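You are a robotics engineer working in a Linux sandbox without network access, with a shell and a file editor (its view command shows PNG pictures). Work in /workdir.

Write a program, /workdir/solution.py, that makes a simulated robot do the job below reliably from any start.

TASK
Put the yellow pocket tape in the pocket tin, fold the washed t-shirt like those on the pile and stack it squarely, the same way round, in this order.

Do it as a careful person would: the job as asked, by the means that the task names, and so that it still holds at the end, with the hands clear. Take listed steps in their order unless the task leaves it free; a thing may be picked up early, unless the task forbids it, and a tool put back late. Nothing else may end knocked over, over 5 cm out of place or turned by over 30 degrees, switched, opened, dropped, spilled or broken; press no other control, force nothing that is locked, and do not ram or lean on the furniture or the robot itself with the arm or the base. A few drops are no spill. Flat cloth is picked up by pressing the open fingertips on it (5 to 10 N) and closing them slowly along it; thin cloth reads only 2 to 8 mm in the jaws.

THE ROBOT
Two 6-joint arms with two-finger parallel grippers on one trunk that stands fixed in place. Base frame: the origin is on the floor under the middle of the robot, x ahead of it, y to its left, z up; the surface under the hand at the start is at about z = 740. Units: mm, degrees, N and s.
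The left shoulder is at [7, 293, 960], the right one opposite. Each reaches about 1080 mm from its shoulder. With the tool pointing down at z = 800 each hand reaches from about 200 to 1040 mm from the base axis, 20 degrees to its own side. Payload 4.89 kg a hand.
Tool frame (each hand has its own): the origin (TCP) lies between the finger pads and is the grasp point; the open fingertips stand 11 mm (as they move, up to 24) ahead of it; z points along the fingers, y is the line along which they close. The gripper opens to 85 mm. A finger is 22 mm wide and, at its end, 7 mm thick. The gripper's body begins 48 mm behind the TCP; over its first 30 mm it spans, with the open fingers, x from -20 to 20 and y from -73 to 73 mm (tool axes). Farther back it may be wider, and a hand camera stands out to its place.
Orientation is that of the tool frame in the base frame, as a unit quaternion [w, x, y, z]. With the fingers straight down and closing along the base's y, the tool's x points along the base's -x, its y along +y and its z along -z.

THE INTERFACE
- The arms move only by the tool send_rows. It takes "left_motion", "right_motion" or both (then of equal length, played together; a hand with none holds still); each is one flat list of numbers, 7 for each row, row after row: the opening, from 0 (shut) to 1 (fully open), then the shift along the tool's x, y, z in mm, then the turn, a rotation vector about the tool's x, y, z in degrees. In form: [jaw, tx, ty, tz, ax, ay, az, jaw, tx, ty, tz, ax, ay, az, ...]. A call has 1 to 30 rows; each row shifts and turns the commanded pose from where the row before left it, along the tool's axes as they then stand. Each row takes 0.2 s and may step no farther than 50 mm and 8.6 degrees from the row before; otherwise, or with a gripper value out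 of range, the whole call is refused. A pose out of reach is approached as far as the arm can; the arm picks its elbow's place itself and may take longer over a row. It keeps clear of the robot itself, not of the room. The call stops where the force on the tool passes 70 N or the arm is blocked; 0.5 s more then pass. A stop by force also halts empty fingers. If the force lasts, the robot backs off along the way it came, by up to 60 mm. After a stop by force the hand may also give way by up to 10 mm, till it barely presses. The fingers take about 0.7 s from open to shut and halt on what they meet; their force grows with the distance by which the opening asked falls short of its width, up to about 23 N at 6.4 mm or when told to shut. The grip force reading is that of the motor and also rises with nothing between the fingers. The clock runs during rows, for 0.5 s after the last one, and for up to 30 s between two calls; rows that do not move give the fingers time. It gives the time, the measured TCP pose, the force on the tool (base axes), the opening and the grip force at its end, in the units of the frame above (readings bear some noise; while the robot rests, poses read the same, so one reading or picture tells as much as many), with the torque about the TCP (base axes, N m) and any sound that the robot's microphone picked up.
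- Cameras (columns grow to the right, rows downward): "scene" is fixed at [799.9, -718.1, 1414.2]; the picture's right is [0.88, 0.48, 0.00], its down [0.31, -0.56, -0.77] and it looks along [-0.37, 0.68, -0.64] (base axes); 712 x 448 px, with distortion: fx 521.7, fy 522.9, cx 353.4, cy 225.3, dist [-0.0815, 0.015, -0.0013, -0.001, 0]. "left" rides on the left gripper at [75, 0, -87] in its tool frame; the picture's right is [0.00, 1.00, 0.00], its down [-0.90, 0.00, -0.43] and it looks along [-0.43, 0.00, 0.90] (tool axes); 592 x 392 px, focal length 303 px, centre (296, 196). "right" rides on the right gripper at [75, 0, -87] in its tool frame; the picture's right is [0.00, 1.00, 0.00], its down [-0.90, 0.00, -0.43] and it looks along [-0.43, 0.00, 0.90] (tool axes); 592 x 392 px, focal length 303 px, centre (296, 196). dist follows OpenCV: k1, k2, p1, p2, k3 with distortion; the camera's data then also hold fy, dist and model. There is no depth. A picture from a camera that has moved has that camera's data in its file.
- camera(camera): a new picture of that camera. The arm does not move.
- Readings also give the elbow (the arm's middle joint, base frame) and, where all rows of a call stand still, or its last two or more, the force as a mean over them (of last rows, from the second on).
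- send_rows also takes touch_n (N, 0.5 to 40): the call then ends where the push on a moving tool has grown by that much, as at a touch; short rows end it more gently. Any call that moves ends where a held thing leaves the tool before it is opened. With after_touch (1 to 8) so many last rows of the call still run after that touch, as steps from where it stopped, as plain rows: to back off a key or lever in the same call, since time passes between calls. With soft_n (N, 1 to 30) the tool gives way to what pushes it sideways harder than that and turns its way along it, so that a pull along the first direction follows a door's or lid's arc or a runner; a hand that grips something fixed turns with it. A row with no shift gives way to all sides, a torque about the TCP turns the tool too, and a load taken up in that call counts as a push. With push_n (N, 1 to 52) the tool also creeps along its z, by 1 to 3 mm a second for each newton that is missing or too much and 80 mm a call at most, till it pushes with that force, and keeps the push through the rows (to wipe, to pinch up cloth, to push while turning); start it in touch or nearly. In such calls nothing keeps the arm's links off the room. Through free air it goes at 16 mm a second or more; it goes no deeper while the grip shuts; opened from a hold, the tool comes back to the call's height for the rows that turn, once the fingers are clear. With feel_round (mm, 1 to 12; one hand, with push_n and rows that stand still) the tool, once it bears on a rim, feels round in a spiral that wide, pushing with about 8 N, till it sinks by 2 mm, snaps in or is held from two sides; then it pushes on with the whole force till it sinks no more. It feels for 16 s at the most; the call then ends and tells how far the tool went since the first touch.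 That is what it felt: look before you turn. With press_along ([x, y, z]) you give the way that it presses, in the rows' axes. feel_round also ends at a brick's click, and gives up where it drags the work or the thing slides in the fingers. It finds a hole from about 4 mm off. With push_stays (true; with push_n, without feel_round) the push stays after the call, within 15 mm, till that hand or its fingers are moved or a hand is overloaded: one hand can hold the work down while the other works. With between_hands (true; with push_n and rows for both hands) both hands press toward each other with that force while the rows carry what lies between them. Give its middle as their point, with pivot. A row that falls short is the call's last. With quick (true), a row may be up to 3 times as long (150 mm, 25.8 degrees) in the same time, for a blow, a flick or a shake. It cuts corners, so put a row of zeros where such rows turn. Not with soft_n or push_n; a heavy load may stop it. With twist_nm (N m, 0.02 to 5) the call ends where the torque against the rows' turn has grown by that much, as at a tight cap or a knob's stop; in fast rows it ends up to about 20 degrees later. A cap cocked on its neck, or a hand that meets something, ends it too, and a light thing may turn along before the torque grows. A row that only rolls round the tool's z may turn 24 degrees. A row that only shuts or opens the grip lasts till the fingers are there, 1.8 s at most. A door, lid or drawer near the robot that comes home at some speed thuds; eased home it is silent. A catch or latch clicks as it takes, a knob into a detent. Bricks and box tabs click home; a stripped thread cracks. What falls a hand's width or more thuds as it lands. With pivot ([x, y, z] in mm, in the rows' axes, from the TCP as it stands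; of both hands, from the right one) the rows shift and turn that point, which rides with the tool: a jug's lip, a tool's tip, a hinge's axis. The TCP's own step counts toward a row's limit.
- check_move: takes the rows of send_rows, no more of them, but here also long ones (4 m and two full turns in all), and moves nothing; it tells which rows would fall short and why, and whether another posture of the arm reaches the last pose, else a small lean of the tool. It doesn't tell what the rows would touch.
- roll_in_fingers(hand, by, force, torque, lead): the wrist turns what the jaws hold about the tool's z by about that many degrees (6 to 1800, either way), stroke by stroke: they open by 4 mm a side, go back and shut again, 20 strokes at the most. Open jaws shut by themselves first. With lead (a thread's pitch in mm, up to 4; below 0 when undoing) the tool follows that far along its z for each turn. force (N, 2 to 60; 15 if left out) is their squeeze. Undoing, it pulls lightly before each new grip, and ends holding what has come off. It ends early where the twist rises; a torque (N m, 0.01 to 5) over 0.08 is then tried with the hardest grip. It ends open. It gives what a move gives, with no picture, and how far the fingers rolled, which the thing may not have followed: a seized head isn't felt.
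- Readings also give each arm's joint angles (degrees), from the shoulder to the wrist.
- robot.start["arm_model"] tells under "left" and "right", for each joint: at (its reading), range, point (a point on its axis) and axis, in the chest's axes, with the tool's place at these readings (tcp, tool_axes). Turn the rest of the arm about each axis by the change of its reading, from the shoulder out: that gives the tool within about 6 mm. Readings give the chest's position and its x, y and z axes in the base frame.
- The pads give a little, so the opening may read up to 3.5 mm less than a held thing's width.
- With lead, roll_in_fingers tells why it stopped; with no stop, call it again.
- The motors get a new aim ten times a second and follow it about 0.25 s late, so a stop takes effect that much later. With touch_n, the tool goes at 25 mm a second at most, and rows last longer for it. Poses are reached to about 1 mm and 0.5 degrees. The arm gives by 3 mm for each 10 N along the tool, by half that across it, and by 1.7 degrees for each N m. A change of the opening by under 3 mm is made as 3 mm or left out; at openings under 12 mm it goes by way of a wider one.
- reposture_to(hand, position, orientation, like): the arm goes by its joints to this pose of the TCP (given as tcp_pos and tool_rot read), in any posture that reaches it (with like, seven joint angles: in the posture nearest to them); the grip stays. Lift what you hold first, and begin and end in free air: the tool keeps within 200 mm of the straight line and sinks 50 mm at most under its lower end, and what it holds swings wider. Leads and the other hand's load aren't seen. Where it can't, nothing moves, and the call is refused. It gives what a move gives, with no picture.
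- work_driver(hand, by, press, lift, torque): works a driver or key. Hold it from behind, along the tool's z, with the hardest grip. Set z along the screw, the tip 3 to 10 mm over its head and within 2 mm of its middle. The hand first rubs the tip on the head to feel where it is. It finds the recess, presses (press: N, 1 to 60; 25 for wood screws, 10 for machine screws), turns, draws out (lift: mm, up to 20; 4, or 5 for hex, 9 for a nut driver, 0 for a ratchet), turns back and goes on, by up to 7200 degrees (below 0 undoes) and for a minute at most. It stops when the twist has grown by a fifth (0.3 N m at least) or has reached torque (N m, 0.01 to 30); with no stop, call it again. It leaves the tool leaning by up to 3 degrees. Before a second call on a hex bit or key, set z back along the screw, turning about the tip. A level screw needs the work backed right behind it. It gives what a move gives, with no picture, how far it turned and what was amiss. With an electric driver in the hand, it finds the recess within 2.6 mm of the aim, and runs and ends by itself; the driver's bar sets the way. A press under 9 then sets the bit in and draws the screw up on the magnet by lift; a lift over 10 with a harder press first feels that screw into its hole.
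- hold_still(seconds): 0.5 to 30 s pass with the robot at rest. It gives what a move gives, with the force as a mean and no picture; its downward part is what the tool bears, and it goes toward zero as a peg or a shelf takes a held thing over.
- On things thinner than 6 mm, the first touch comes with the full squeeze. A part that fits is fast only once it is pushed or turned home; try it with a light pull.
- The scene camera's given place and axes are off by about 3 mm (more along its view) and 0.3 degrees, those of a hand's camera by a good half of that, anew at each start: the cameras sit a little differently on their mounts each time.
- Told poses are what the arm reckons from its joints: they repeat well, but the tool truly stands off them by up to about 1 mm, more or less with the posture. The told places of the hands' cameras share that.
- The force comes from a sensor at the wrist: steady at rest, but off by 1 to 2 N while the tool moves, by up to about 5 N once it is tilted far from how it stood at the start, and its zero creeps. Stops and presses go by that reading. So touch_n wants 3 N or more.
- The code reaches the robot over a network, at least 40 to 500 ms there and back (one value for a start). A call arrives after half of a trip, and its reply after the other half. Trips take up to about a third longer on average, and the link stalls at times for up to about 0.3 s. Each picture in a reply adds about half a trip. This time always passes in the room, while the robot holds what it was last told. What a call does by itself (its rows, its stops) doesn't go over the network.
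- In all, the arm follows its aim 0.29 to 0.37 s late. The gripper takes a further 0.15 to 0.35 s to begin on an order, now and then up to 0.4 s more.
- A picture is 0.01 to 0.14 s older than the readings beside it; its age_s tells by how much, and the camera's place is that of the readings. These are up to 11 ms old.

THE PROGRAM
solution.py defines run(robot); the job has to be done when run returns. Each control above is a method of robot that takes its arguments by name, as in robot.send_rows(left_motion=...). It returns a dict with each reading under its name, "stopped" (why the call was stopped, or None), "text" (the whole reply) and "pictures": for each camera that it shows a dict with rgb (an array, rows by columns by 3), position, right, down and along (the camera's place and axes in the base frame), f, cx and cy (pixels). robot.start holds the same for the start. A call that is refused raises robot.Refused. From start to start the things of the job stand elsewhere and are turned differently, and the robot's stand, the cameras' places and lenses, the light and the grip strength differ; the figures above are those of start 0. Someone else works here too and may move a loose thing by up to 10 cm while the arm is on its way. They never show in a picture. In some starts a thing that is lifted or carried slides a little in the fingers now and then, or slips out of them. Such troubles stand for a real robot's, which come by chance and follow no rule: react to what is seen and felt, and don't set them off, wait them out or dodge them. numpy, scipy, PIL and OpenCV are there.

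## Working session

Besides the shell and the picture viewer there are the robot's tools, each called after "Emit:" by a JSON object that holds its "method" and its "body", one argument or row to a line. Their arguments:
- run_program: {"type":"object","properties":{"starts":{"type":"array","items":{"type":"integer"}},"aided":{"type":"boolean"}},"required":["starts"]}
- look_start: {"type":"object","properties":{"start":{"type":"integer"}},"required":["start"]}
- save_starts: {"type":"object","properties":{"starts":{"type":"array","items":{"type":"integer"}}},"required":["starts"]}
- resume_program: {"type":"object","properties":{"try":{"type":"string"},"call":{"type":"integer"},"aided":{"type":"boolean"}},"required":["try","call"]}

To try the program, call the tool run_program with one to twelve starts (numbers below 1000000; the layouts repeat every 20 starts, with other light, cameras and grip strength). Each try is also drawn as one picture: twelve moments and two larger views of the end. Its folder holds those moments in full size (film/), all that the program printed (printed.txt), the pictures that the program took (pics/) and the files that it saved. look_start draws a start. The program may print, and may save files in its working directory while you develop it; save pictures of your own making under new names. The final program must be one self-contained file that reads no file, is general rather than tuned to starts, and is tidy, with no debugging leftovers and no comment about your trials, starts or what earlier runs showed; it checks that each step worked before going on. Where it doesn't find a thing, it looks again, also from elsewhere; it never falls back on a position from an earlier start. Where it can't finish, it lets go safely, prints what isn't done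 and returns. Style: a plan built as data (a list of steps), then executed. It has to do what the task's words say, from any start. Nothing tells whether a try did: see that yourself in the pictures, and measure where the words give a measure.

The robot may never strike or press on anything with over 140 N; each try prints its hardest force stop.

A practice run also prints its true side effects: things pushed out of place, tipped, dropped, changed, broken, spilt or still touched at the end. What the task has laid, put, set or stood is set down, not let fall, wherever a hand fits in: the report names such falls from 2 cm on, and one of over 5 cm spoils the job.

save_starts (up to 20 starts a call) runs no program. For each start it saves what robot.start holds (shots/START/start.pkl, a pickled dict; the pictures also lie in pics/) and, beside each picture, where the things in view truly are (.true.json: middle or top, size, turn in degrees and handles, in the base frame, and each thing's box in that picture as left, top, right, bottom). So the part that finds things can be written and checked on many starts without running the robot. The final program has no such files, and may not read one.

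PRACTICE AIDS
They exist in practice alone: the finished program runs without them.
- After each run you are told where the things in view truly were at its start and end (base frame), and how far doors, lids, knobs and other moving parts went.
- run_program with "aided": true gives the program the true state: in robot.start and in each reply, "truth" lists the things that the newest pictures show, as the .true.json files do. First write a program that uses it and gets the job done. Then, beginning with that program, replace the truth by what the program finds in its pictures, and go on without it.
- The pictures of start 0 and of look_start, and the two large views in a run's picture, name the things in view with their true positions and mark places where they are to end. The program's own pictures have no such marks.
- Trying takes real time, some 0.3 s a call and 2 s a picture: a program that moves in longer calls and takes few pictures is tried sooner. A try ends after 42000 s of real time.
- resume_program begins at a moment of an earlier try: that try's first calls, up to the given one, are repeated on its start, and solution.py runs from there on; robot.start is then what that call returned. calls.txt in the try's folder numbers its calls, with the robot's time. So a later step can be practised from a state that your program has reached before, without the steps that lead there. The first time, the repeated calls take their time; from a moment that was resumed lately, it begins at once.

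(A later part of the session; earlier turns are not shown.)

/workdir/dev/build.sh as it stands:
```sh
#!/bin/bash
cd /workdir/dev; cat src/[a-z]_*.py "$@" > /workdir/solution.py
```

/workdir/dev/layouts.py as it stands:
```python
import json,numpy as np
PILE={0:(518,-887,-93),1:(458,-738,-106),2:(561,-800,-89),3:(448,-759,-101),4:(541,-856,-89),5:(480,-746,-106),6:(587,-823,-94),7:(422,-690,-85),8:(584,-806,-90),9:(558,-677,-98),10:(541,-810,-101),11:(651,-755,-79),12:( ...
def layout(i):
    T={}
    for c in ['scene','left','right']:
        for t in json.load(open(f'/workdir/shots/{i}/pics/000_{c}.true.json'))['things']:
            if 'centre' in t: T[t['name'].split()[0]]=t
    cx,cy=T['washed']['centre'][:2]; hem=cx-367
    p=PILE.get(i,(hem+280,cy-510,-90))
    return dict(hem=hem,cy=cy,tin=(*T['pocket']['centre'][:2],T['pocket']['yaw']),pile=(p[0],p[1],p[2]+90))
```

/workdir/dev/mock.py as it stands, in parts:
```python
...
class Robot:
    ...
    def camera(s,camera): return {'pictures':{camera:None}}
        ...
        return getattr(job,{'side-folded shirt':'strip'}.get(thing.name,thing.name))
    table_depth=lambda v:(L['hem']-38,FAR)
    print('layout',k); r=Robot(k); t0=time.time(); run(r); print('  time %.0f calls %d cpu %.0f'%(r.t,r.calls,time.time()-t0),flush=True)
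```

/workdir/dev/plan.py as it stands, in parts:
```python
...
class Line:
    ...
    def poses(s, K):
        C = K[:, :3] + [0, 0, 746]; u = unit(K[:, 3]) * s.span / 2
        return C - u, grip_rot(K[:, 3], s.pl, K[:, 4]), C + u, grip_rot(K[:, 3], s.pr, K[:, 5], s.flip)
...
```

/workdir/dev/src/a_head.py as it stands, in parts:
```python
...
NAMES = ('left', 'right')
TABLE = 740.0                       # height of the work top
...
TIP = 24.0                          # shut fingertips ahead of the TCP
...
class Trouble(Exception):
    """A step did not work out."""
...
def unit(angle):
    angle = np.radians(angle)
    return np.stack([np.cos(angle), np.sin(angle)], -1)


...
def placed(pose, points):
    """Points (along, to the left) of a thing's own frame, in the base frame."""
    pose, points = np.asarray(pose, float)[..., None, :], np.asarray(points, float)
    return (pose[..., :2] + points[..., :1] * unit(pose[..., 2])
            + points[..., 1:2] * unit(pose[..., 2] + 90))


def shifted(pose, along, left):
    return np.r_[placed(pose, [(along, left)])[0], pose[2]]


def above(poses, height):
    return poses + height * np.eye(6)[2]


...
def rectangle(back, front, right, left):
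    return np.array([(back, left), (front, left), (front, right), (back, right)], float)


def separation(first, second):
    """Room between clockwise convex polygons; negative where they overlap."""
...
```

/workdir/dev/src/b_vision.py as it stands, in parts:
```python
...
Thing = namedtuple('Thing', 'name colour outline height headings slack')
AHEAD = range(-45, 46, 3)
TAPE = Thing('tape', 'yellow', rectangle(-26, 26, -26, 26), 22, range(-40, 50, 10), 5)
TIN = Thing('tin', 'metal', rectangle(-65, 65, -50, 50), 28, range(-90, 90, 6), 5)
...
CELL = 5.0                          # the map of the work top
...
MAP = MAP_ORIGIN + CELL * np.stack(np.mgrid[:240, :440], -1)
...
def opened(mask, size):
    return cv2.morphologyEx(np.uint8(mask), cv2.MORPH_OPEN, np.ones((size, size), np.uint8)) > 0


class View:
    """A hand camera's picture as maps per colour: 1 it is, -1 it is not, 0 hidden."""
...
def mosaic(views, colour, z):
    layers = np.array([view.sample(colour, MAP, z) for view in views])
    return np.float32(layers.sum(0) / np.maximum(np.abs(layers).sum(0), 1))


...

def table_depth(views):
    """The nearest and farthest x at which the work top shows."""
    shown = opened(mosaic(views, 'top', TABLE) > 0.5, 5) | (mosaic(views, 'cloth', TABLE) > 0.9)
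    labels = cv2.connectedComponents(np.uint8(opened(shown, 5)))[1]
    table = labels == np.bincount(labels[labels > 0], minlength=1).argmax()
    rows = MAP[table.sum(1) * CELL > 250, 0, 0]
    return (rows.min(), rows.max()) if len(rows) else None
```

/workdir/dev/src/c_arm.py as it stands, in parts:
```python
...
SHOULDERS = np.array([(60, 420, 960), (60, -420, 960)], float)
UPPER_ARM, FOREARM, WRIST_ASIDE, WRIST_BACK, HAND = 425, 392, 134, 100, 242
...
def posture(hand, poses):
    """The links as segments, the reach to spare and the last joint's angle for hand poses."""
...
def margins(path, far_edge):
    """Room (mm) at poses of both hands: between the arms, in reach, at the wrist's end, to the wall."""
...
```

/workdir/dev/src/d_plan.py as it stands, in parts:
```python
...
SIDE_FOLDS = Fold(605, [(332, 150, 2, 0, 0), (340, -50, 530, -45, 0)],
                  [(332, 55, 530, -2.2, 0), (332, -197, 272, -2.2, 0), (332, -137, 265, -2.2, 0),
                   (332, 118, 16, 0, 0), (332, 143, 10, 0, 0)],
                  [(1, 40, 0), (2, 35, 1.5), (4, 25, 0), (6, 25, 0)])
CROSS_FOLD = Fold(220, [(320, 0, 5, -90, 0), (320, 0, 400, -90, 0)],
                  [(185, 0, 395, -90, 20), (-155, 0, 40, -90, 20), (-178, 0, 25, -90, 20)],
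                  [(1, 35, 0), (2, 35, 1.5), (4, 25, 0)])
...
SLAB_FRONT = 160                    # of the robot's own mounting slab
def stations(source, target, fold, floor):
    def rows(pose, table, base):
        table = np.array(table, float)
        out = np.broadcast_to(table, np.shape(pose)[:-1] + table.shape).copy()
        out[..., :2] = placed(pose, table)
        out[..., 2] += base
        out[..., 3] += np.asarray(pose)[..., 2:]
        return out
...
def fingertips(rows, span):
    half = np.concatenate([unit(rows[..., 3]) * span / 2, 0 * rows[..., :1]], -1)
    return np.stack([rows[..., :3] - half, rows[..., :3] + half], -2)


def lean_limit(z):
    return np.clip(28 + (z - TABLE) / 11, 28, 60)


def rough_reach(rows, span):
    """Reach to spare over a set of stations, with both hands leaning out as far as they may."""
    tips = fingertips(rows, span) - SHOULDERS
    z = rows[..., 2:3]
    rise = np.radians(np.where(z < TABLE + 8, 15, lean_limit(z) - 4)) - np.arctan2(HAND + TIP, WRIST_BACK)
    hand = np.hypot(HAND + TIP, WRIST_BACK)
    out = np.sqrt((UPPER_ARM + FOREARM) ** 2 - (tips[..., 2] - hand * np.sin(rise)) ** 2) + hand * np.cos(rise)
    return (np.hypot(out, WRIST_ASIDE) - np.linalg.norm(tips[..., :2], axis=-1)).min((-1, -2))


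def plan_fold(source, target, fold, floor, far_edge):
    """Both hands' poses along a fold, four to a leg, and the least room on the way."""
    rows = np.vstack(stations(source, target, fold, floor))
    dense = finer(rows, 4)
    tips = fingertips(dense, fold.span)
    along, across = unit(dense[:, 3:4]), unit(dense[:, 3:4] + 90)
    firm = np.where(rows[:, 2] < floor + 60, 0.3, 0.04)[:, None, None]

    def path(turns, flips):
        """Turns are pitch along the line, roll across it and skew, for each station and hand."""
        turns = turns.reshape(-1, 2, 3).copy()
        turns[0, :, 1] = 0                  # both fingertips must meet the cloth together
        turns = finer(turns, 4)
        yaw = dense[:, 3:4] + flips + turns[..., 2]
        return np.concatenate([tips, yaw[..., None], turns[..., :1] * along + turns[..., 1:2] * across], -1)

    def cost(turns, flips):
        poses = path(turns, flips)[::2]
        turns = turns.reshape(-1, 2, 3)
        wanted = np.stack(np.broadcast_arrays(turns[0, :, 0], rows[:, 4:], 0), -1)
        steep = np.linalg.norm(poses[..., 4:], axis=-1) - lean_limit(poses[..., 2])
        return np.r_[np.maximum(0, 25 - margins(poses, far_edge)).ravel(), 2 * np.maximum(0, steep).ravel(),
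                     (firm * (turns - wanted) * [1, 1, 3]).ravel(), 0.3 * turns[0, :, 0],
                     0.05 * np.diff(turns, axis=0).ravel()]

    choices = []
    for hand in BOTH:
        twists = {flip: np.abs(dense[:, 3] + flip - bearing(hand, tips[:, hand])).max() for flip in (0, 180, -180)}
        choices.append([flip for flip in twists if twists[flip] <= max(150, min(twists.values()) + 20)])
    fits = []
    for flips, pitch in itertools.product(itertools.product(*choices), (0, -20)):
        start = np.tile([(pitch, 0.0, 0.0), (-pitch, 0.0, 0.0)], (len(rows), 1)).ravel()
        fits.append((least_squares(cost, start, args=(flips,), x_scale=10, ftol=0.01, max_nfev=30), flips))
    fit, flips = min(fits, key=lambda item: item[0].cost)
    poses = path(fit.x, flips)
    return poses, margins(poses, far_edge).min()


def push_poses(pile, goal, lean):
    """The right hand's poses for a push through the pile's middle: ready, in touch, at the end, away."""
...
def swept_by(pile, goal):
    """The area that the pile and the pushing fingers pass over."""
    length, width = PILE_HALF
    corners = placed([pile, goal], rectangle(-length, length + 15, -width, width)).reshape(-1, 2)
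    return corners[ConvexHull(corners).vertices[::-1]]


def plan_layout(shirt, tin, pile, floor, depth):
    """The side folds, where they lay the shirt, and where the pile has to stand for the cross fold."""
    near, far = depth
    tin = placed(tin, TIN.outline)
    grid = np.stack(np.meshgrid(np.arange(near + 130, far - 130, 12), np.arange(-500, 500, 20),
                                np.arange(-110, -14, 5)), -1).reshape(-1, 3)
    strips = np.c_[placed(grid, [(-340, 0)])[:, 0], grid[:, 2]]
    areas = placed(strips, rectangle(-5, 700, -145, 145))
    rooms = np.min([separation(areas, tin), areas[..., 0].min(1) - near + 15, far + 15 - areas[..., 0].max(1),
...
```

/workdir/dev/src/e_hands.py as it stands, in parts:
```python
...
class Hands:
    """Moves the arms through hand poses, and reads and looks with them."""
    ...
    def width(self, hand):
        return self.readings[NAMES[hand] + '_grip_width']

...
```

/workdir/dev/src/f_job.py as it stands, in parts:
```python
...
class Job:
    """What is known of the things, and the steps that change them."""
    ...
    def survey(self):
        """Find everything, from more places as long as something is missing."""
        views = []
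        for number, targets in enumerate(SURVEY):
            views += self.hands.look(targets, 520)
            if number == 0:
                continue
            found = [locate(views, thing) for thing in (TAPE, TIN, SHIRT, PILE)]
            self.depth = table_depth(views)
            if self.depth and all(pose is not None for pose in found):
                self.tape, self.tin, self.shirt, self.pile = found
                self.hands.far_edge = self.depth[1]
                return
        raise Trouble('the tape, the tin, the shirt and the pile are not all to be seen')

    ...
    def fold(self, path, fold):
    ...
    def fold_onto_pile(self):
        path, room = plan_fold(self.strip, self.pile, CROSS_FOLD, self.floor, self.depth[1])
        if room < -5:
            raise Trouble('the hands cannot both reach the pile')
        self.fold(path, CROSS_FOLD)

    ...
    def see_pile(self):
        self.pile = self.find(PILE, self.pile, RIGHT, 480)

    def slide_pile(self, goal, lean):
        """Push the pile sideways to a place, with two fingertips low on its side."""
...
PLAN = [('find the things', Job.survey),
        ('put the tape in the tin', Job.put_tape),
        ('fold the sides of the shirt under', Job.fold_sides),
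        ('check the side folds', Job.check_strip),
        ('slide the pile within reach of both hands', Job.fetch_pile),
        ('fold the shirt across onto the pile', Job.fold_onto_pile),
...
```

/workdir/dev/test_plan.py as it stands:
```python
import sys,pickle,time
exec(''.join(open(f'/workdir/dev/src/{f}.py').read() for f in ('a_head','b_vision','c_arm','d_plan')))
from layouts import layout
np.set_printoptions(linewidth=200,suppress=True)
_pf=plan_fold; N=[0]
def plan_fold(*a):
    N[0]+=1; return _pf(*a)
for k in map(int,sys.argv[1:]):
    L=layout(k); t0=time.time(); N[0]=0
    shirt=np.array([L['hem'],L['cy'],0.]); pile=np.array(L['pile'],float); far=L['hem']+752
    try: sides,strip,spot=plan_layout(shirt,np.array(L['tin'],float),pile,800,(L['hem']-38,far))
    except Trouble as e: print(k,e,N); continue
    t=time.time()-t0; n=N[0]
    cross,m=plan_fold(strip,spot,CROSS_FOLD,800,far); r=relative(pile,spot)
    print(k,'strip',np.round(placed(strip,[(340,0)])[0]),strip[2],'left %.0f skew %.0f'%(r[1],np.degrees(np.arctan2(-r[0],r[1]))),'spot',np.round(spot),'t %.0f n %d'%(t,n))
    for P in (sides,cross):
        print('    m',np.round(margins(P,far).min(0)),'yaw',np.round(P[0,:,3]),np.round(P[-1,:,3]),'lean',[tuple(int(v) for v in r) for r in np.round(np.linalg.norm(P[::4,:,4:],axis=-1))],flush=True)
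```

View /workdir/dev/a.png

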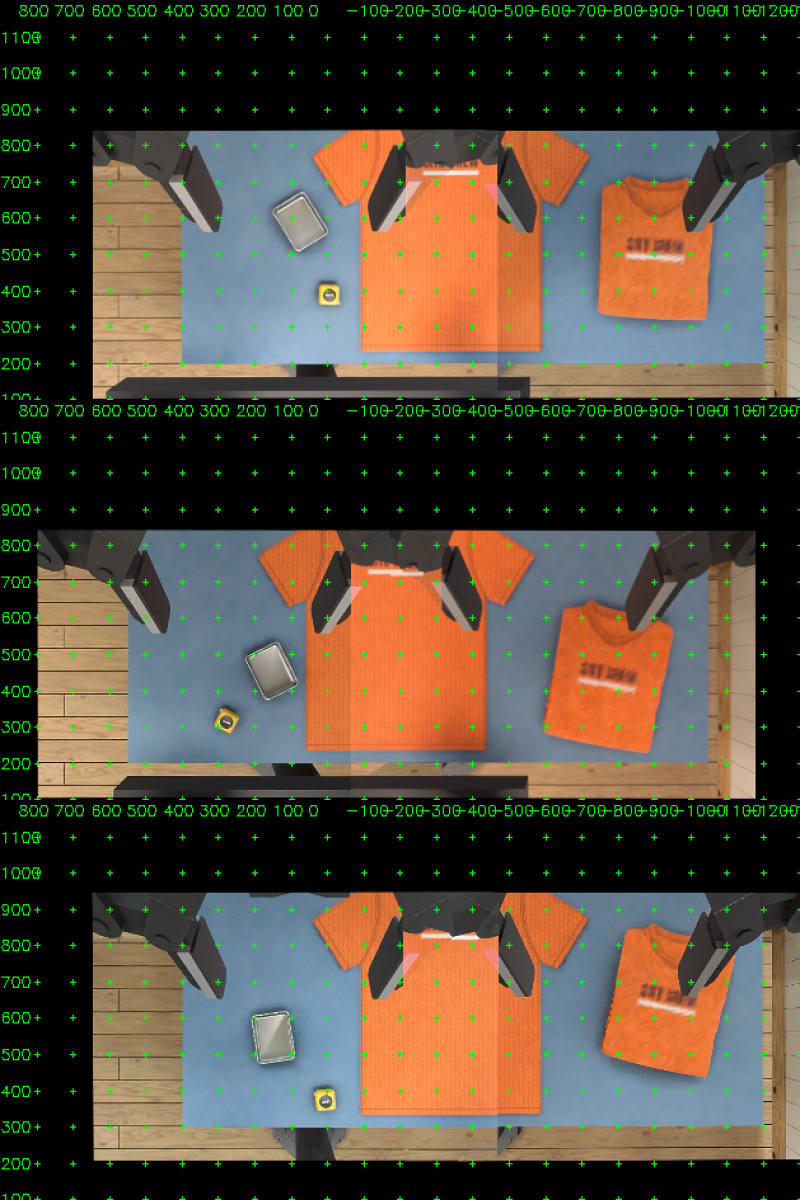

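```bash
cd /workdir/dev/src; python3 - <<'E'
p='/workdir/dev/src/b_vision.py'; s=open(p).read()
i=s.index("def table_depth")
s=s[:i]+'''def table_edges(views):
    """How far the work top shows toward the robot, away from it and to the left."""
    shown = opened(mosaic(views, 'top', TABLE) > 0.5, 5) | (mosaic(views, 'cloth', TABLE) > 0.9)
    labels = cv2.connectedComponents(np.uint8(opened(shown, 5)))[1]
    table = labels == np.bincount(labels[labels > 0], minlength=1).argmax()
    x, y = MAP[table.sum(1) * CELL > 250, 0, 0], MAP[0, table.sum(0) * CELL > 250, 1]
    return Edges(x.min(), x.max(), y.max()) if len(x) and len(y) else None


'''
s=s.replace("AHEAD = range","Edges = namedtuple('Edges', 'near far left')\nAHEAD = range")
open(p,'w').write(s)

p='/workdir/dev/src/d_plan.py'; s=open(p).read()
i=s.index("def rough_reach"); j=s.index("def plan_fold")
s=s[:i]+'''def rough_reach(rows, span):
    """Reach to spare over a set of stations, with both hands leaning out as far as they may."""
    tips = fingertips(rows, span) - SHOULDERS
    distance = np.linalg.norm(tips[..., :2], axis=-1)
    z = rows[..., 2:3]
    in_line = np.abs((tips[..., :2] * unit(rows[..., 3:4])).sum(-1)) / distance
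    rise = np.radians(np.where(z < TABLE + 8, 22 * in_line, lean_limit(z) - 4)) - np.arctan2(HAND + TIP, WRIST_BACK)
    hand = np.hypot(HAND + TIP, WRIST_BACK)
    out = np.sqrt((UPPER_ARM + FOREARM) ** 2 - (tips[..., 2] - hand * np.sin(rise)) ** 2) + hand * np.cos(rise)
    return (np.hypot(out, WRIST_ASIDE) - distance).min((-1, -2))


'''+s[j:]
s=s.replace("and the least room on the way","and the room that they leave")
s=s.replace("return poses, margins(poses, far_edge).min()","return poses, margins(poses, far_edge).min(1)")
s=s.replace('''        start = np.tile([(pitch, 0.0, 0.0), (-pitch, 0.0, 0.0)], (len(rows), 1)).ravel()
''','''        start = np.zeros((len(rows), 2, 3))
        start[:2, :, 0] = pitch, -pitch
''').replace("least_squares(cost, start, ","least_squares(cost, start.ravel(), ").replace("(0, -20)):","(0, -22)):")
s=s.replace("poses = path(turns, flips)[::2]\n","poses = path(turns, flips)\n        poses = np.r_[above(poses[:1], 45), poses[::2]]\n")
i=s.index("def plan_layout")
s=s[:i]+'''def plan_layout(shirt, tin, pile, floor, edges):
    """The side folds, where they lay the shirt, and where the pile has to stand for the cross fold."""
    tin = placed(tin, TIN.outline)
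    grid = np.stack(np.meshgrid(np.arange(edges.near + 130, edges.far - 130, 12), np.arange(-500, 500, 20),
                                np.arange(-110, -14, 5)), -1).reshape(-1, 3)
    strips = np.c_[placed(grid, [(-340, 0)])[:, 0], grid[:, 2]]
    areas = placed(strips, rectangle(-5, 700, -145, 145))
    x, y = areas.T
    rooms = np.min([separation(areas, tin), x.min(0) - edges.near + 15, edges.far + 15 - x.max(0),
                    edges.left + 15 - y.max(0),
                    rough_reach(stations(shirt, strips, SIDE_FOLDS, TABLE)[1], SIDE_FOLDS.span),
                    rough_reach(stations(strips, pile, CROSS_FOLD, floor)[0], CROSS_FOLD.span)], 0)
    strips, areas, rooms = strips[rooms > 5], areas[rooms > 5], rooms[rooms > 5]
    spots, scores = [], []
    for left, skew in [(0, 0), *itertools.product(range(40, 760, 20), range(-16, 36, 4))]:
        spot = shifted(pile, -left * np.tan(np.radians(skew)), left)
        swept = swept_by(pile, spot)
        room = min(45, rough_reach(stations(shirt, spot, CROSS_FOLD, floor)[1], CROSS_FOLD.span))
        if left:
            room = min(room, swept[:, 0].min() - max(edges.near - 70, SLAB_FRONT), separation(swept, tin) - 40,
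                       15 + posture(RIGHT, np.array(push_poses(pile, spot, 0)))[1].min())
        if room > 5:
            clear = separation(areas, swept)
            spots.append(spot)
            scores.append(np.where(clear > 12, np.minimum(room, np.minimum(rooms, clear)), -np.inf)
                          + 0.02 * np.minimum(rooms, 100) - 0.015 * left - 0.02 * skew ** 2)
    spots, scores = np.array(spots), np.array(scores)
    best_room, best = 3, None
    for _ in range(10):
        if best_room > 18 or not np.isfinite(scores).any():
            break
        i, j = np.unravel_index(scores.argmax(), scores.shape)
        sides, side_rooms = plan_fold(shirt, strips[j], SIDE_FOLDS, TABLE, edges.far)
        cross_rooms = plan_fold(strips[j], spots[i], CROSS_FOLD, floor, edges.far)[1]
        at_strip, at_spot = min(*side_rooms, *cross_rooms[:6]), cross_rooms[6:].min()
        if min(at_strip, at_spot) > best_room:
            best_room, best = min(at_strip, at_spot), (sides, strips[j], spots[i])
        if at_strip < at_spot:
            scores[:, np.abs(areas - areas[j]).max((1, 2)) < 50] = -np.inf
        else:
            scores[np.abs(spots - spots[i]).max(1) < 35] = -np.inf
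    if best is None:
        raise Trouble('there is no room within reach of both hands to fold the shirt')
    return best


'''
open(p,'w').write(s)
p='/workdir/dev/src/f_job.py'; s=open(p).read()
s=s.replace("self.depth[1]","self.edges.far").replace("self.depth","self.edges").replace("table_depth","table_edges").replace("path, room = plan_fold","path, rooms = plan_fold").replace("if room < -5","if rooms.min() < -5")
open(p,'w').write(s)
E
cd ..; sed -i "s/(L\['hem'\]-38,far))/Edges(L['hem']-38,far,L['cy']+735))/" test_plan.py; sed -i "s/table_depth=lambda v:(L\['hem'\]-38,FAR)/table_edges=lambda v:Edges(L['hem']-38,FAR,L['cy']+735)/" mock.py
export OMP_NUM_THREADS=1; (python3 test_plan.py 0 1 2 3 4 5 6 7 8 9 > o0.txt 2>&1 &  python3 test_plan.py 10 11 12 13 14 15 16 17 18 19 > o1.txt 2>&1; wait); cat o0.txt o1.txt
```

```text
0 strip [342.  40.] -90.0 left 400 skew 4 spot [ 511. -486.   -3.] t 41 n 12
    m [ 24.  25. 235. 513.  25. 154. 136.] yaw [ 0. -0.] [-90. -90.] lean [(17, 8), (6, 15), (12, 9), (20, 5), (16, 6), (17, 7), (17, 7)]
    m [ 25.  25.  25. 354.  25.  67. 327.] yaw [-180.    0.] [-93.  87.] lean [(4, 4), (23, 6), (59, 13), (15, 16), (8, 10)]
1 strip [798. 140.] -90.0 left 360 skew 8 spot [ 509. -378.  -16.] t 5 n 2
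    m [ 76.  25. 185.  57.  21. 199.  63.] yaw [0. 0.] [-90. -90.] lean [(0, 0), (9, 13), (22, 25), (10, 11), (4, 4), (0, 1), (0, 4)]
    m [ 25.  25. 125.  80.  25. 193. 301.] yaw [-0.  0.] [74. 74.] lean [(1, 1), (29, 15), (50, 5), (21, 6), (20, 3)]
2 strip [836. 120.] -90.0 left 360 skew 4 spot [ 530. -440.    1.] t 7 n 2
    m [ 37.  25. 194.  75.  24. 201.  88.] yaw [0. 0.] [-90. -90.] lean [(0, 6), (11, 20), (28, 31), (12, 15), (4, 9), (0, 8), (4, 12)]
    m [ 25.  24.  56. 111.  25.  47. 330.] yaw [0. 0.] [91. 91.] lean [(7, 7), (34, 20), (53, 15), (15, 20), (9, 17)]
3 strip [750. 120.] -85.0 left 340 skew 4 spot [ 490. -421.  -11.] t 15 n 6
    m [ 76.  25. 207. 133.  23. 224.  80.] yaw [0. 0.] [-85. -85.] lean [(0, 0), (4, 12), (11, 22), (4, 8), (1, 3), (0, 0), (0, 0)]
    m [ 24.  25.  24. 100.  25.  50. 361.] yaw [-173.    5.] [-101.   79.] lean [(3, 12), (35, 19), (55, 17), (19, 20), (17, 22)]
4 strip [ 694. -180.] -35.0 left 340 skew 12 spot [ 463. -517.    1.] t 7 n 2
    m [ 33.  25. 396. 508.  25. 397. 130.] yaw [ 0. -0.] [-35. -35.] lean [(23, 21), (4, 35), (12, 39), (18, 26), (22, 22), (23, 21), (23, 23)]
    m [ 23.  25. 221. 359.  71. 118. 448.] yaw [-125. -125.] [-88. -89.] lean [(3, 6), (15, 11), (54, 1), (6, 5), (11, 10)]
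5 strip [774. 140.] -95.0 left 360 skew 12 spot [ 506. -379.  -16.] t 10 n 4
    m [ 76.  25. 165.  55.  21. 173. 107.] yaw [0. 0.] [-95. -95.] lean [(0, 0), (9, 12), (23, 18), (10, 8), (4, 3), (0, 0), (0, 0)]
    m [ 25.  25. 124. 104.  24. 189. 324.] yaw [-5. -5.] [74. 74.] lean [(1, 0), (26, 14), (50, 4), (21, 5), (20, 2)]
6 strip [848. 120.] -90.0 left 400 skew 12 spot [ 530. -418.   -4.] t 6 n 2
    m [ 37.  25. 195.  67.  24. 202.  80.] yaw [-0. -0.] [-90. -90.] lean [(0, 6), (12, 20), (30, 33), (14, 16), (6, 10), (1, 10), (7, 15)]
    m [ 25.  22.  71. 105.  25.  65. 324.] yaw [-0.  0.] [86. 86.] lean [(10, 9), (35, 21), (53, 15), (20, 21), (15, 18)]
7 strip [786.   0.] -90.0 left 140 skew 0 spot [ 410. -551.    5.] t 51 n 20
    m [ 76.  25. 230.  69.  23. 240.  69.] yaw [0. 0.] [-90. -90.] lean [(0, 0), (8, 13), (22, 19), (10, 8), (4, 3), (0, 0), (0, 0)]
    m [ 22.  17.  25.  82.  45.  38. 322.] yaw [-180.    0.] [-90.  95.] lean [(7, 5), (35, 3), (50, 1), (34, 13), (36, 24)]
8 strip [826.  20.] -75.0 left 340 skew 8 spot [ 536. -466.    0.] t 66 n 20
    m [ 30.  25. 280. 203.  24. 277. 101.] yaw [0. 0.] [-75. -75.] lean [(25, 19), (6, 28), (19, 43), (19, 28), (22, 23), (25, 24), (25, 29)]
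    m [ 25.  25.  59. 161.  25.  47. 386.] yaw [-165.   15.] [-90.  90.] lean [(10, 4), (34, 4), (59, 8), (14, 18), (9, 18)]
9 strip [802. 180.] -105.0 left 320 skew 4 spot [ 580. -357.   -8.] t 11 n 4
    m [ 51.  25. 135. 100.  20.  29. 159.] yaw [ -0. 180.] [-105.   75.] lean [(6, 30), (15, 27), (36, 22), (13, 1), (0, 2), (10, 24), (14, 22)]
    m [ 28.  19. 110. 183.  25. 117. 361.] yaw [-15. -15.] [82. 82.] lean [(2, 24), (36, 39), (51, 14), (20, 27), (20, 24)]
10 strip [836. 120.] -90.0 left 400 skew 16 spot [ 505. -395.  -11.] t 7 n 2
    m [ 37.  25. 194.  75.  24. 201.  88.] yaw [0. 0.] [-90. -90.] lean [(0, 6), (11, 20), (28, 31), (12, 15), (4, 9), (0, 8), (4, 12)]
    m [ 24.  25.  94. 111.  25. 102. 334.] yaw [-0.  0.] [79. 79.] lean [(7, 9), (32, 19), (51, 12), (22, 15), (19, 14)]
11 strip [852.  60.] -105.0 left 280 skew 4 spot [ 578. -484.   11.] t 56 n 20
    m [ 25.  19. 167. 124.  14. 111. 183.] yaw [-0.  0.] [-105. -105.] lean [(8, 35), (3, 38), (50, 33), (27, 30), (19, 33), (22, 30), (29, 29)]
    m [ 17.  20.  25. 217.  25.  24. 371.] yaw [-15. -15.] [101. 100.] lean [(17, 19), (56, 19), (60, 6), (13, 26), (9, 22)]
12 strip [824.   0.] -90.0 left 280 skew 8 spot [ 427. -528.    3.] t 57 n 20
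    m [ 39.  25. 235.  88.  23. 235.  89.] yaw [-0.  0.] [-90. -90.] lean [(13, 14), (3, 21), (28, 27), (5, 5), (3, 4), (12, 14), (13, 14)]
    m [ 20.  16.  53. 141.  25.  63. 327.] yaw [0. 0.] [91. 93.] lean [(15, 13), (38, 7), (52, 0), (14, 15), (22, 21)]
13 strip [850. 120.] -95.0 left 180 skew -0 spot [ 520. -428.   -3.] t 8 n 2
    m [ 51.  25. 178.  99.  23. 152. 155.] yaw [-0.  0.] [-95. -95.] lean [(2, 30), (14, 29), (35, 41), (17, 29), (9, 27), (8, 26), (13, 27)]
    m [ 25.  22.  69. 154.  25.  38. 373.] yaw [-5. -5.] [87. 87.] lean [(11, 11), (37, 24), (53, 18), (16, 21), (10, 21)]
14 strip [ 694. -140.] -40.0 left 280 skew 4 spot [ 477. -509.    4.] t 6 n 2
    m [ 31.  56. 372. 567.  25. 380. 131.] yaw [0. 0.] [-40. -40.] lean [(7, 17), (4, 29), (3, 38), (3, 22), (4, 17), (7, 18), (7, 21)]
    m [ 23.  25. 194. 340.  25.  77. 450.] yaw [-130. -130.] [-86. -86.] lean [(1, 12), (12, 20), (50, 20), (3, 17), (9, 14)]
15 strip [644. -80.] -45.0 left 140 skew 8 spot [ 460. -512.    6.] t 29 n 10
    m [ 77. 105. 391. 530.  25. 354. 125.] yaw [-0. -0.] [-45. -45.] lean [(0, 16), (1, 21), (1, 30), (0, 21), (0, 17), (0, 16), (0, 16)]
    m [ 22.  24. 175. 325.  24.  40. 407.] yaw [-135.   45.] [-86.  96.] lean [(1, 10), (3, 9), (47, 13), (9, 16), (18, 17)]
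16 strip [838. 140.] -90.0 left 300 skew 4 spot [ 543. -397.   -6.] t 7 n 2
    m [ 35.  25. 188. 124.  25. 180. 146.] yaw [ 0. -0.] [-90. -90.] lean [(0, 23), (11, 27), (29, 38), (13, 25), (5, 22), (0, 22), (5, 24)]
    m [ 25.  25.  81. 157.  25.  99. 377.] yaw [ 0. -0.] [84. 84.] lean [(6, 6), (34, 22), (54, 15), (22, 18), (21, 15)]
17 strip [ 694. -160.] -20.0 left 440 skew 32 spot [ 480. -433.  -13.] t 61 n 20
    m [ 17.  25. 386. 570.  25. 427. 134.] yaw [-0.  0.] [-20. -20.] lean [(22, 23), (10, 32), (8, 49), (16, 34), (20, 28), (22, 25), (22, 29)]
    m [ 25.  25. 256. 385.  25.  58. 469.] yaw [-110.   70.] [-103.   77.] lean [(6, 11), (22, 12), (52, 17), (20, 19), (17, 19)]
18 strip [850. 160.] -90.0 left 380 skew 4 spot [ 577. -396.    1.] t 6 n 2
    m [ 34.  25. 184. 116.  24. 177. 141.] yaw [ 0. -0.] [-90. -90.] lean [(1, 23), (12, 27), (31, 41), (14, 26), (6, 22), (2, 23), (7, 26)]
    m [ 25.  25.  59. 148.  25.  81. 347.] yaw [-0. -0.] [91. 91.] lean [(8, 8), (35, 26), (53, 17), (22, 21), (21, 21)]
19 strip [800.  40.] -95.0 left 280 skew 4 spot [ 487. -573.   21.] t 41 n 20
    m [ 37.  25. 198.  83.  23. 198. 131.] yaw [0. 0.] [-95. -95.] lean [(0, 6), (10, 20), (27, 20), (12, 10), (5, 6), (0, 6), (3, 6)]
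    m [ 24.  11.  24. 116.  25.  24. 352.] yaw [-179.   -5.] [-69. 106.] lean [(7, 6), (37, 7), (53, 5), (24, 7), (27, 11)]
```

```bash
cd /workdir/dev; cat > log.py <<'E'

# ======================= DEV LOGGING
import os, sys, time, pickle
np.set_printoptions(linewidth=220, suppress=True, precision=1)
START = int(os.getcwd().split('start')[-1]); T0 = time.time(); TRUTH = {}
def _who():
    names = []; f = sys._getframe(2)
    while f and f.f_code.co_name != 'run':
        names.append(f.f_code.co_name); f = f.f_back
    return '<'.join(n for n in names if n not in ('follow', '_send', '<listcomp>'))[:45]
_send0 = Hands.send
def _send(self, motions, **o):
    st = _send0(self, motions, **o); r = self.readings
    print('%5.1f (%4d) %-40s' % (r['time'], time.time() - T0, _who()), *['| %s F%s w%.1f' % (np.round(self.poses[h]).astype(int), np.round(r[NAMES[h] + '_force']).astype(int), self.width(h)) for h in motions], (st or '')[:110], flush=True)
    for line in r['text'].split('\n'):
        if 'reach' in line or 'short' in line or 'sound' in line or 'thud' in line: print('   !!', line[:250])
    return st
Hands.send = _send
def snap(robot, cam):
    rep = robot.camera(camera=cam); TRUTH['now'] = rep.get('truth', [])
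    return rep['pictures'][cam]
Hands.picture = lambda self, hand: View(snap(self.robot, NAMES[hand]))
def truth(name):
    return [t for t in TRUTH.get('now', []) if name in t['name'] and 'centre' in t]
def cloth(tag=''):
    t = truth('washed')
    if t: print('   cloth', tag, {k: v for k, v in t[0].items() if k not in ('name', 'corners', 'box')})
_locate0 = locate
def locate(views, thing, near=None):
    p = _locate0(views, thing, near)
    key = {'tape': 'pocket tape', 'tin': 'pocket tin', 'pile': 'folded'}.get(thing.name)
    print('   found', thing.name, p, [(t['centre'], t['yaw'] + 90 * (key == 'folded'), t['tilt']) for t in truth(key)] if key else '')
    if not key: cloth()
    return p
E
cat > x1.py <<'E'
def push_test(job):
    global PUSH_SHARE
    job.see_pile(); home = job.pile
    skew, PUSH_SHARE = [(16, .85), (32, .85), (24, .85), (32, .6), (32, 1), (40, .85)][START % 6]
    print('skew', skew, PUSH_SHARE)
    t = np.tan(np.radians(skew))
    for (a, l), lean in (((110 * t, -110), 10), ((-50 * t, 50), 0), ((0, 0), 10)):
        goal = shifted(home, a, l); print('goal', goal); job.slide_pile(goal, lean)
PLAN[2:] = [('push', push_test), ('clear', Job.finish)]
E
./build.sh log.py x1.py
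```

```text
(no output)
```

Emit:
{"method": "run_program", "body": {
  "starts": [12,13,14,15,16,17,0,1,2,3,8,11],
  "aided": true
}}

```text
start 12: the program ran to its end; ended at 108 s after 52 calls; force stops 0; side effects: none; picture: runs/009_start12/film.png
truly, at the start (base frame, mm): yellow pocket tape middle [350.0, 97.0, 753.0], turned -34.0 degrees; pocket tin top [540.0, 158.0, 743.0], turned -58.0 degrees; washed orange crew t-shirt middle [655.0, -290.0, 742.0], its own corners (two of the hem, then the upper outer ends) [[288.0, -41.0, 742.0], [288.0, -539.0, 742.0], [837.0, -652.0, 741.0], [837.0, 72.0, 741.0]], the middle of its top edge [968.0, -290.0, 742.0], 100% lying open; pocket tin middle [540.0, 158.0, 754.0], turned 32.0 degrees
truly, at the end (base frame, mm): yellow pocket tape middle [538.0, 157.0, 757.0], turned -59.0 degrees; pocket tin top [540.0, 158.0, 743.0], turned -58.0 degrees; washed orange crew t-shirt middle [655.0, -290.0, 742.0], its own corners (two of the hem, then the upper outer ends) [[288.0, -41.0, 742.0], [288.0, -539.0, 742.0], [837.0, -652.0, 741.0], [837.0, 72.0, 741.0]], the middle of its top edge [968.0, -290.0, 742.0], 100% lying open; folded orange crew t-shirt middle [482.0, -799.0, 789.0], turned -86.0 degrees; folded orange crew t-shirt middle [490.0, -798.0, 769.0], turned -85.0 degrees; folded orange crew t-shirt middle [496.0, -798.0, 749.0], turned -87.0 degrees; pocket tin middle [540.0, 158.0, 754.0], turned 32.0 degrees
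] w85.3 
 66.0 ( 237) travel<look<find<see_pile<slide_pile<push_tes | [ 388  -76 1044  -30  -12    7] F[0 1 0] w66.4 | [ 643 -899 1095    0  -12   -2] F[0 0 1] w85.3 
   found pile [ 519.5 -911.4    4.1] [([517.0, -911.0, 789.0], 4.0, 0), ([526.0, -910.0, 769.0], 5.0, 0), ([531.0, -907.0, 749.0], 2.0, 0)]
goal [ 467.2 -758.     3.3]
 70.6 ( 252) travel<slide_pile<push_test              | [ 388  -76 1044  -30  -12    7] F[ 0  1 -1] w66.4 | [  564 -1088   830   -86     0     0] F[0 0 0] w85.3 
 72.5 ( 256) move<slide_pile<push_test                | [  564 -1087   754   -86     0     0] F[0 0 1] w85.3 
 74.4 ( 262) move<slide_pile<push_test                | [  565 -1086   734   -86     0     0] F[0 0 0] w85.3 
 76.0 ( 267) move<slide_pile<push_test                | [  563 -1063   735   -86     0     0] F[ 0 -2  1] w85.3 
 79.1 ( 289) move<slide_pile<push_test                | [ 511 -909  735  -86    0    0] F[ 0 -2  0] w85.3 
 81.2 ( 297) move<slide_pile<push_test                | [ 512 -933  834  -86    0    0] F[0 0 0] w85.3 
 85.1 ( 307) travel<look<find<see_pile<slide_pile<push_tes | [ 388  -76 1044  -30  -12    7] F[0 1 0] w66.4 | [ 597 -752 1094    0  -14    0] F[0 0 1] w85.3 
   found pile [ 470.1 -753.5    3.8] [([467.0, -753.0, 789.0], 3.0, 0), ([476.0, -753.0, 769.0], 4.0, 0), ([482.0, -752.0, 749.0], 2.0, 0)]
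goal [ 484.4 -807.1    3.3]
 89.8 ( 321) travel<slide_pile<push_test              | [ 387  -76 1044  -30  -12    7] F[-1  1  0] w66.4 | [ 433 -577  830  -86    0  -10] F[0 1 1] w85.3 
 91.8 ( 325) move<slide_pile<push_test                | [ 434 -577  754  -87    1  -10] F[0 0 1] w85.3 
 93.5 ( 330) move<slide_pile<push_test                | [ 434 -577  734  -86    1  -10] F[-1 -1  1] w85.3 
 95.2 ( 334) move<slide_pile<push_test                | [ 436 -602  734  -86    1  -10] F[0 0 1] w85.3 
 97.3 ( 344) move<slide_pile<push_test                | [ 450 -655  734  -86    1  -10] F[-1  2  0] w85.3 
 99.4 ( 353) move<slide_pile<push_test                | [ 449 -631  835  -86    1  -10] F[0 0 0] w85.3 
103.4 ( 362) travel<look<find<see_pile<slide_pile<push_tes | [ 388  -76 1044  -30  -12    7] F[0 1 0] w66.4 | [ 614 -801 1094    0  -14    0] F[0 0 1] w85.3 
   found pile [ 484.6 -800.2    4.9] [([482.0, -799.0, 789.0], 4.0, 0), ([490.0, -798.0, 769.0], 5.0, 0), ([496.0, -798.0, 749.0], 3.0, 0)]
107.5 ( 373) travel<finish                            | [449 330 999   0   0   0] F[0 0 0] w66.4 | [ 450 -680 1001    0    0    0] F[0 0 0] w85.3 
Done.

start 13: the program ran to its end; ended at 47 s after 27 calls; force stops 0; side effects: none; picture: runs/009_start13/film.png
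truly, at the start (base frame, mm): yellow pocket tape middle [366.0, 325.0, 753.0], turned 96.0 degrees; pocket tin top [565.0, 200.0, 743.0], turned -81.0 degrees; washed orange crew t-shirt middle [705.0, -140.0, 742.0], its own corners (two of the hem, then the upper outer ends) [[338.0, 109.0, 742.0], [338.0, -389.0, 742.0], [887.0, -502.0, 741.0], [887.0, 222.0, 741.0]], the middle of its top edge [1018.0, -140.0, 742.0], 100% lying open; pocket tin middle [565.0, 200.0, 754.0], turned 9.0 degrees
truly, at the end (base frame, mm): yellow pocket tape middle [565.0, 200.0, 757.0], turned 8.0 degrees; pocket tin top [565.0, 200.0, 743.0], turned -81.0 degrees; washed orange crew t-shirt middle [705.0, -140.0, 742.0], its own corners (two of the hem, then the upper outer ends) [[338.0, 109.0, 742.0], [338.0, -389.0, 742.0], [887.0, -502.0, 741.0], [887.0, 222.0, 741.0]], the middle of its top edge [1018.0, -140.0, 742.0], 100% lying open
, -140.0, 742.0]}
   found pile [ 510.3 -609.2   -2.3] []
 11.9 (  42) travel<look<find<tape_in_tin<put_tape    | [610 200 993   0 -14   0] F[1 0 1] w85.3 | [ 760 -513 1139    0   -8   -1] F[0 0 0] w85.3 
   found tin [565.2 200.    8.4] [([565.0, 200.0, 754.0], 9.0, 0)]
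 15.0 (  52) travel<look<find<tape_in_tin<put_tape    | [414 328 894   0 -14   0] F[0 0 0] w85.3 | [ 760 -513 1139    0   -8   -1] F[0 0 0] w85.3 
   found tape [366.6 326.7   5.1] [([366.0, 325.0, 753.0], 96.0, 0)]
 18.2 (  62) travel<carry_tape<put_tape               | [366 327 784   5   0   0] F[1 1 1] w81.3 | [ 759 -513 1140    0   -8   -1] F[0 0 0] w85.3 
 20.8 (  70) move<carry_tape<put_tape                 | [367 326 743   5   0   0] F[1 0 1] w81.3 
 22.3 (  77) grip<carry_tape<put_tape                 | [367 327 743   5   0   0] F[0 1 2] w52.0 
 26.1 (  95) move<carry_tape<put_tape                 | [565 200 788 -82   0   0] F[ 0  1 -1] w52.0 
 29.3 ( 109) move<carry_tape<put_tape                 | [565 200 747 -81   0   0] F[1 1 1] w52.0 stopped in row 13 (left hand): the force on the tool changed by as much as was asked; the commanded pose now l
 30.8 ( 116) grip<put_tape                            | [565 199 747 -81   0   0] F[1 1 1] w66.0 
 32.4 ( 120) withdraw<put_tape                        | [565 199 807 -81   0   0] F[0 1 0] w66.0 | [ 760 -512 1140    0   -8   -1] F[0 0 0] w85.3 
 36.1 ( 133) travel<look<find<tape_in_tin<put_tape    | [611 201 994   0 -14   0] F[0 1 0] w66.0 | [ 760 -513 1140    0   -8   -1] F[0 0 0] w85.3 
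   found tin [564.5 200.5   8.3] [([565.0, 200.0, 754.0], 9.0, 0)]
 39.1 ( 142) travel<look<find<tape_in_tin<put_tape    | [411 327 895   0 -14   0] F[0 1 1] w66.0 | [ 760 -512 1140    0   -8   -1] F[0 0 0] w85.3 
   found tape None [([565.0, 200.0, 757.0], 8.0, 0)]
 41.6 ( 152) travel<look<find<tape_in_tin<put_tape    | [ 413  326 1045    0  -14    0] F[0 1 1] w66.0 | [ 760 -513 1140    0   -8   -1] F[0 0 0] w85.3 
   found tape None [([565.0, 200.0, 757.0], 8.0, 0)]
 43.8 ( 160) travel<look<find<tape_in_tin<put_tape    | [ 405  154 1044  -30  -12    7] F[0 1 0] w66.0 | [ 759 -513 1140    0   -8   -1] F[0 0 0] w85.3 
   found tape None [([565.0, 200.0, 757.0], 8.0, 0)]
 47.1 ( 173) travel<look<find<tape_in_tin<put_tape    | [ 408  500 1043   30  -12   -7] F[0 0 0] w66.0 | [ 760 -513 1140    0   -8   -1] F[0 0 0] w85.3 
   found tape None [([565.0, 200.0, 757.0], 8.0, 0)]
Stopped: the tape is not to be seen
Not done: put the tape in the tin; push; clear

start 14: the program ran to its end; ended at 44 s after 27 calls; force stops 0; side effects: none; picture: runs/009_start14/film.png
truly, at the start (base frame, mm): yellow pocket tape middle [480.0, 58.0, 753.0], turned -176.0 degrees; pocket tin top [663.0, 204.0, 743.0], turned -120.0 degrees; washed orange crew t-shirt middle [705.0, -240.0, 742.0], its own corners (two of the hem, then the upper outer ends) [[338.0, 9.0, 742.0], [338.0, -489.0, 742.0], [888.0, -602.0, 741.0], [887.0, 122.0, 741.0]], the middle of its top edge [1019.0, -240.0, 742.0], 100% lying open; pocket tin middle [663.0, 204.0, 754.0], turned -30.0 degrees
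truly, at the end (base frame, mm): yellow pocket tape middle [662.0, 203.0, 757.0], turned -120.0 degrees; pocket tin top [663.0, 204.0, 743.0], turned -120.0 degrees; washed orange crew t-shirt middle [705.0, -240.0, 742.0], its own corners (two of the hem, then the upper outer ends) [[338.0, 9.0, 742.0], [338.0, -489.0, 742.0], [888.0, -602.0, 741.0], [887.0, 122.0, 741.0]], the middle of its top edge [1019.0, -240.0, 742.0], 100% lying open; pocket tin middle [663.0, 204.0, 754.0], turned -30.0 degrees
4. ] []
 10.9 (  34) travel<look<find<tape_in_tin<put_tape    | [711 206 994   0 -14   0] F[ 0 -1  0] w85.2 | [ 760 -514 1140    0   -8   -1] F[0 0 0] w85.2 
   found tin [663.5 205.5 -30.3] [([663.0, 204.0, 754.0], -30.0, 0)]
 14.8 (  44) travel<look<find<tape_in_tin<put_tape    | [528  62 894   0 -14   0] F[ 1 -1  0] w85.2 | [ 760 -513 1140    0   -8   -1] F[-1  0  0] w85.2 
   found tape [481.4  61.1   3.3] [([480.0, 58.0, 753.0], -176.0, 0)]
 17.0 (  52) travel<carry_tape<put_tape               | [482  61 783   3   0   0] F[0 0 0] w81.2 | [ 761 -513 1140    0   -8   -1] F[0 0 0] w85.2 
 19.4 (  57) move<carry_tape<put_tape                 | [482  61 743   4   0   0] F[ 0  1 -1] w81.2 
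 21.1 (  63) grip<carry_tape<put_tape                 | [482  61 743   4   0   0] F[ 0  0 -1] w52.0 
 24.1 (  73) move<carry_tape<put_tape                 | [664 205 789  59   0   0] F[ 0  0 -2] w52.0 
 26.9 (  85) move<carry_tape<put_tape                 | [663 205 752  59   0   0] F[ 0  0 -1] w52.0 stopped in row 11 (left hand): the force on the tool changed by as much as was asked; the commanded pose now l
 28.3 (  89) grip<put_tape                            | [663 206 753  60   0   0] F[0 0 0] w66.5 
 29.8 (  94) withdraw<put_tape                        | [663 205 812  60   0   0] F[ 0  0 -1] w66.5 | [ 761 -513 1140    0   -8   -1] F[0 0 0] w85.2 
 33.0 ( 103) travel<look<find<tape_in_tin<put_tape    | [709 206 994   0 -14   0] F[ 0 -1  0] w66.5 | [ 761 -513 1140    0   -8   -1] F[0 0 0] w85.2 
   found tin [663.5 205.5 -30.2] [([663.0, 204.0, 754.0], -30.0, 0)]
 36.0 ( 110) travel<look<find<tape_in_tin<put_tape    | [526  61 896   0 -14   0] F[ 0 -1  0] w66.5 | [ 761 -513 1140    0   -8   -1] F[0 0 0] w85.2 
   found tape None [([662.0, 203.0, 757.0], -120.0, 0)]
 38.1 ( 118) travel<look<find<tape_in_tin<put_tape    | [ 529   61 1044    0  -14    0] F[ 0  0 -1] w66.5 | [ 761 -513 1140    0   -8   -1] F[0 0 0] w85.2 
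   found tape None [([662.0, 203.0, 757.0], -120.0, 0)]
 40.4 ( 124) travel<look<find<tape_in_tin<put_tape    | [ 520 -112 1045  -30  -12    7] F[0 0 0] w66.5 | [ 761 -513 1140    0   -8   -1] F[0 0 0] w85.2 
   found tape None [([662.0, 203.0, 757.0], -120.0, 0)]
 43.6 ( 133) travel<look<find<tape_in_tin<put_tape    | [ 521  234 1042   30  -12   -7] F[ 0  0 -1] w66.5 | [ 761 -512 1140    0   -8   -1] F[0 0 1] w85.2 
   found tape None [([662.0, 203.0, 757.0], -120.0, 0)]
Stopped: the tape is not to be seen
Not done: put the tape in the tin; push; clear

start 15: the program ran to its end; ended at 53 s after 30 calls; force stops 0; side effects: none; picture: runs/009_start15/film.png
truly, at the start (base frame, mm): yellow pocket tape middle [394.0, 154.0, 753.0], turned -70.0 degrees; pocket tin top [596.0, 351.0, 743.0], turned -94.0 degrees; washed orange crew t-shirt middle [655.0, -140.0, 742.0], its own corners (two of the hem, then the upper outer ends) [[288.0, 109.0, 742.0], [288.0, -389.0, 742.0], [837.0, -502.0, 741.0], [837.0, 222.0, 741.0]], the middle of its top edge [968.0, -140.0, 742.0], 100% lying open; pocket tin middle [596.0, 351.0, 754.0], turned -4.0 degrees
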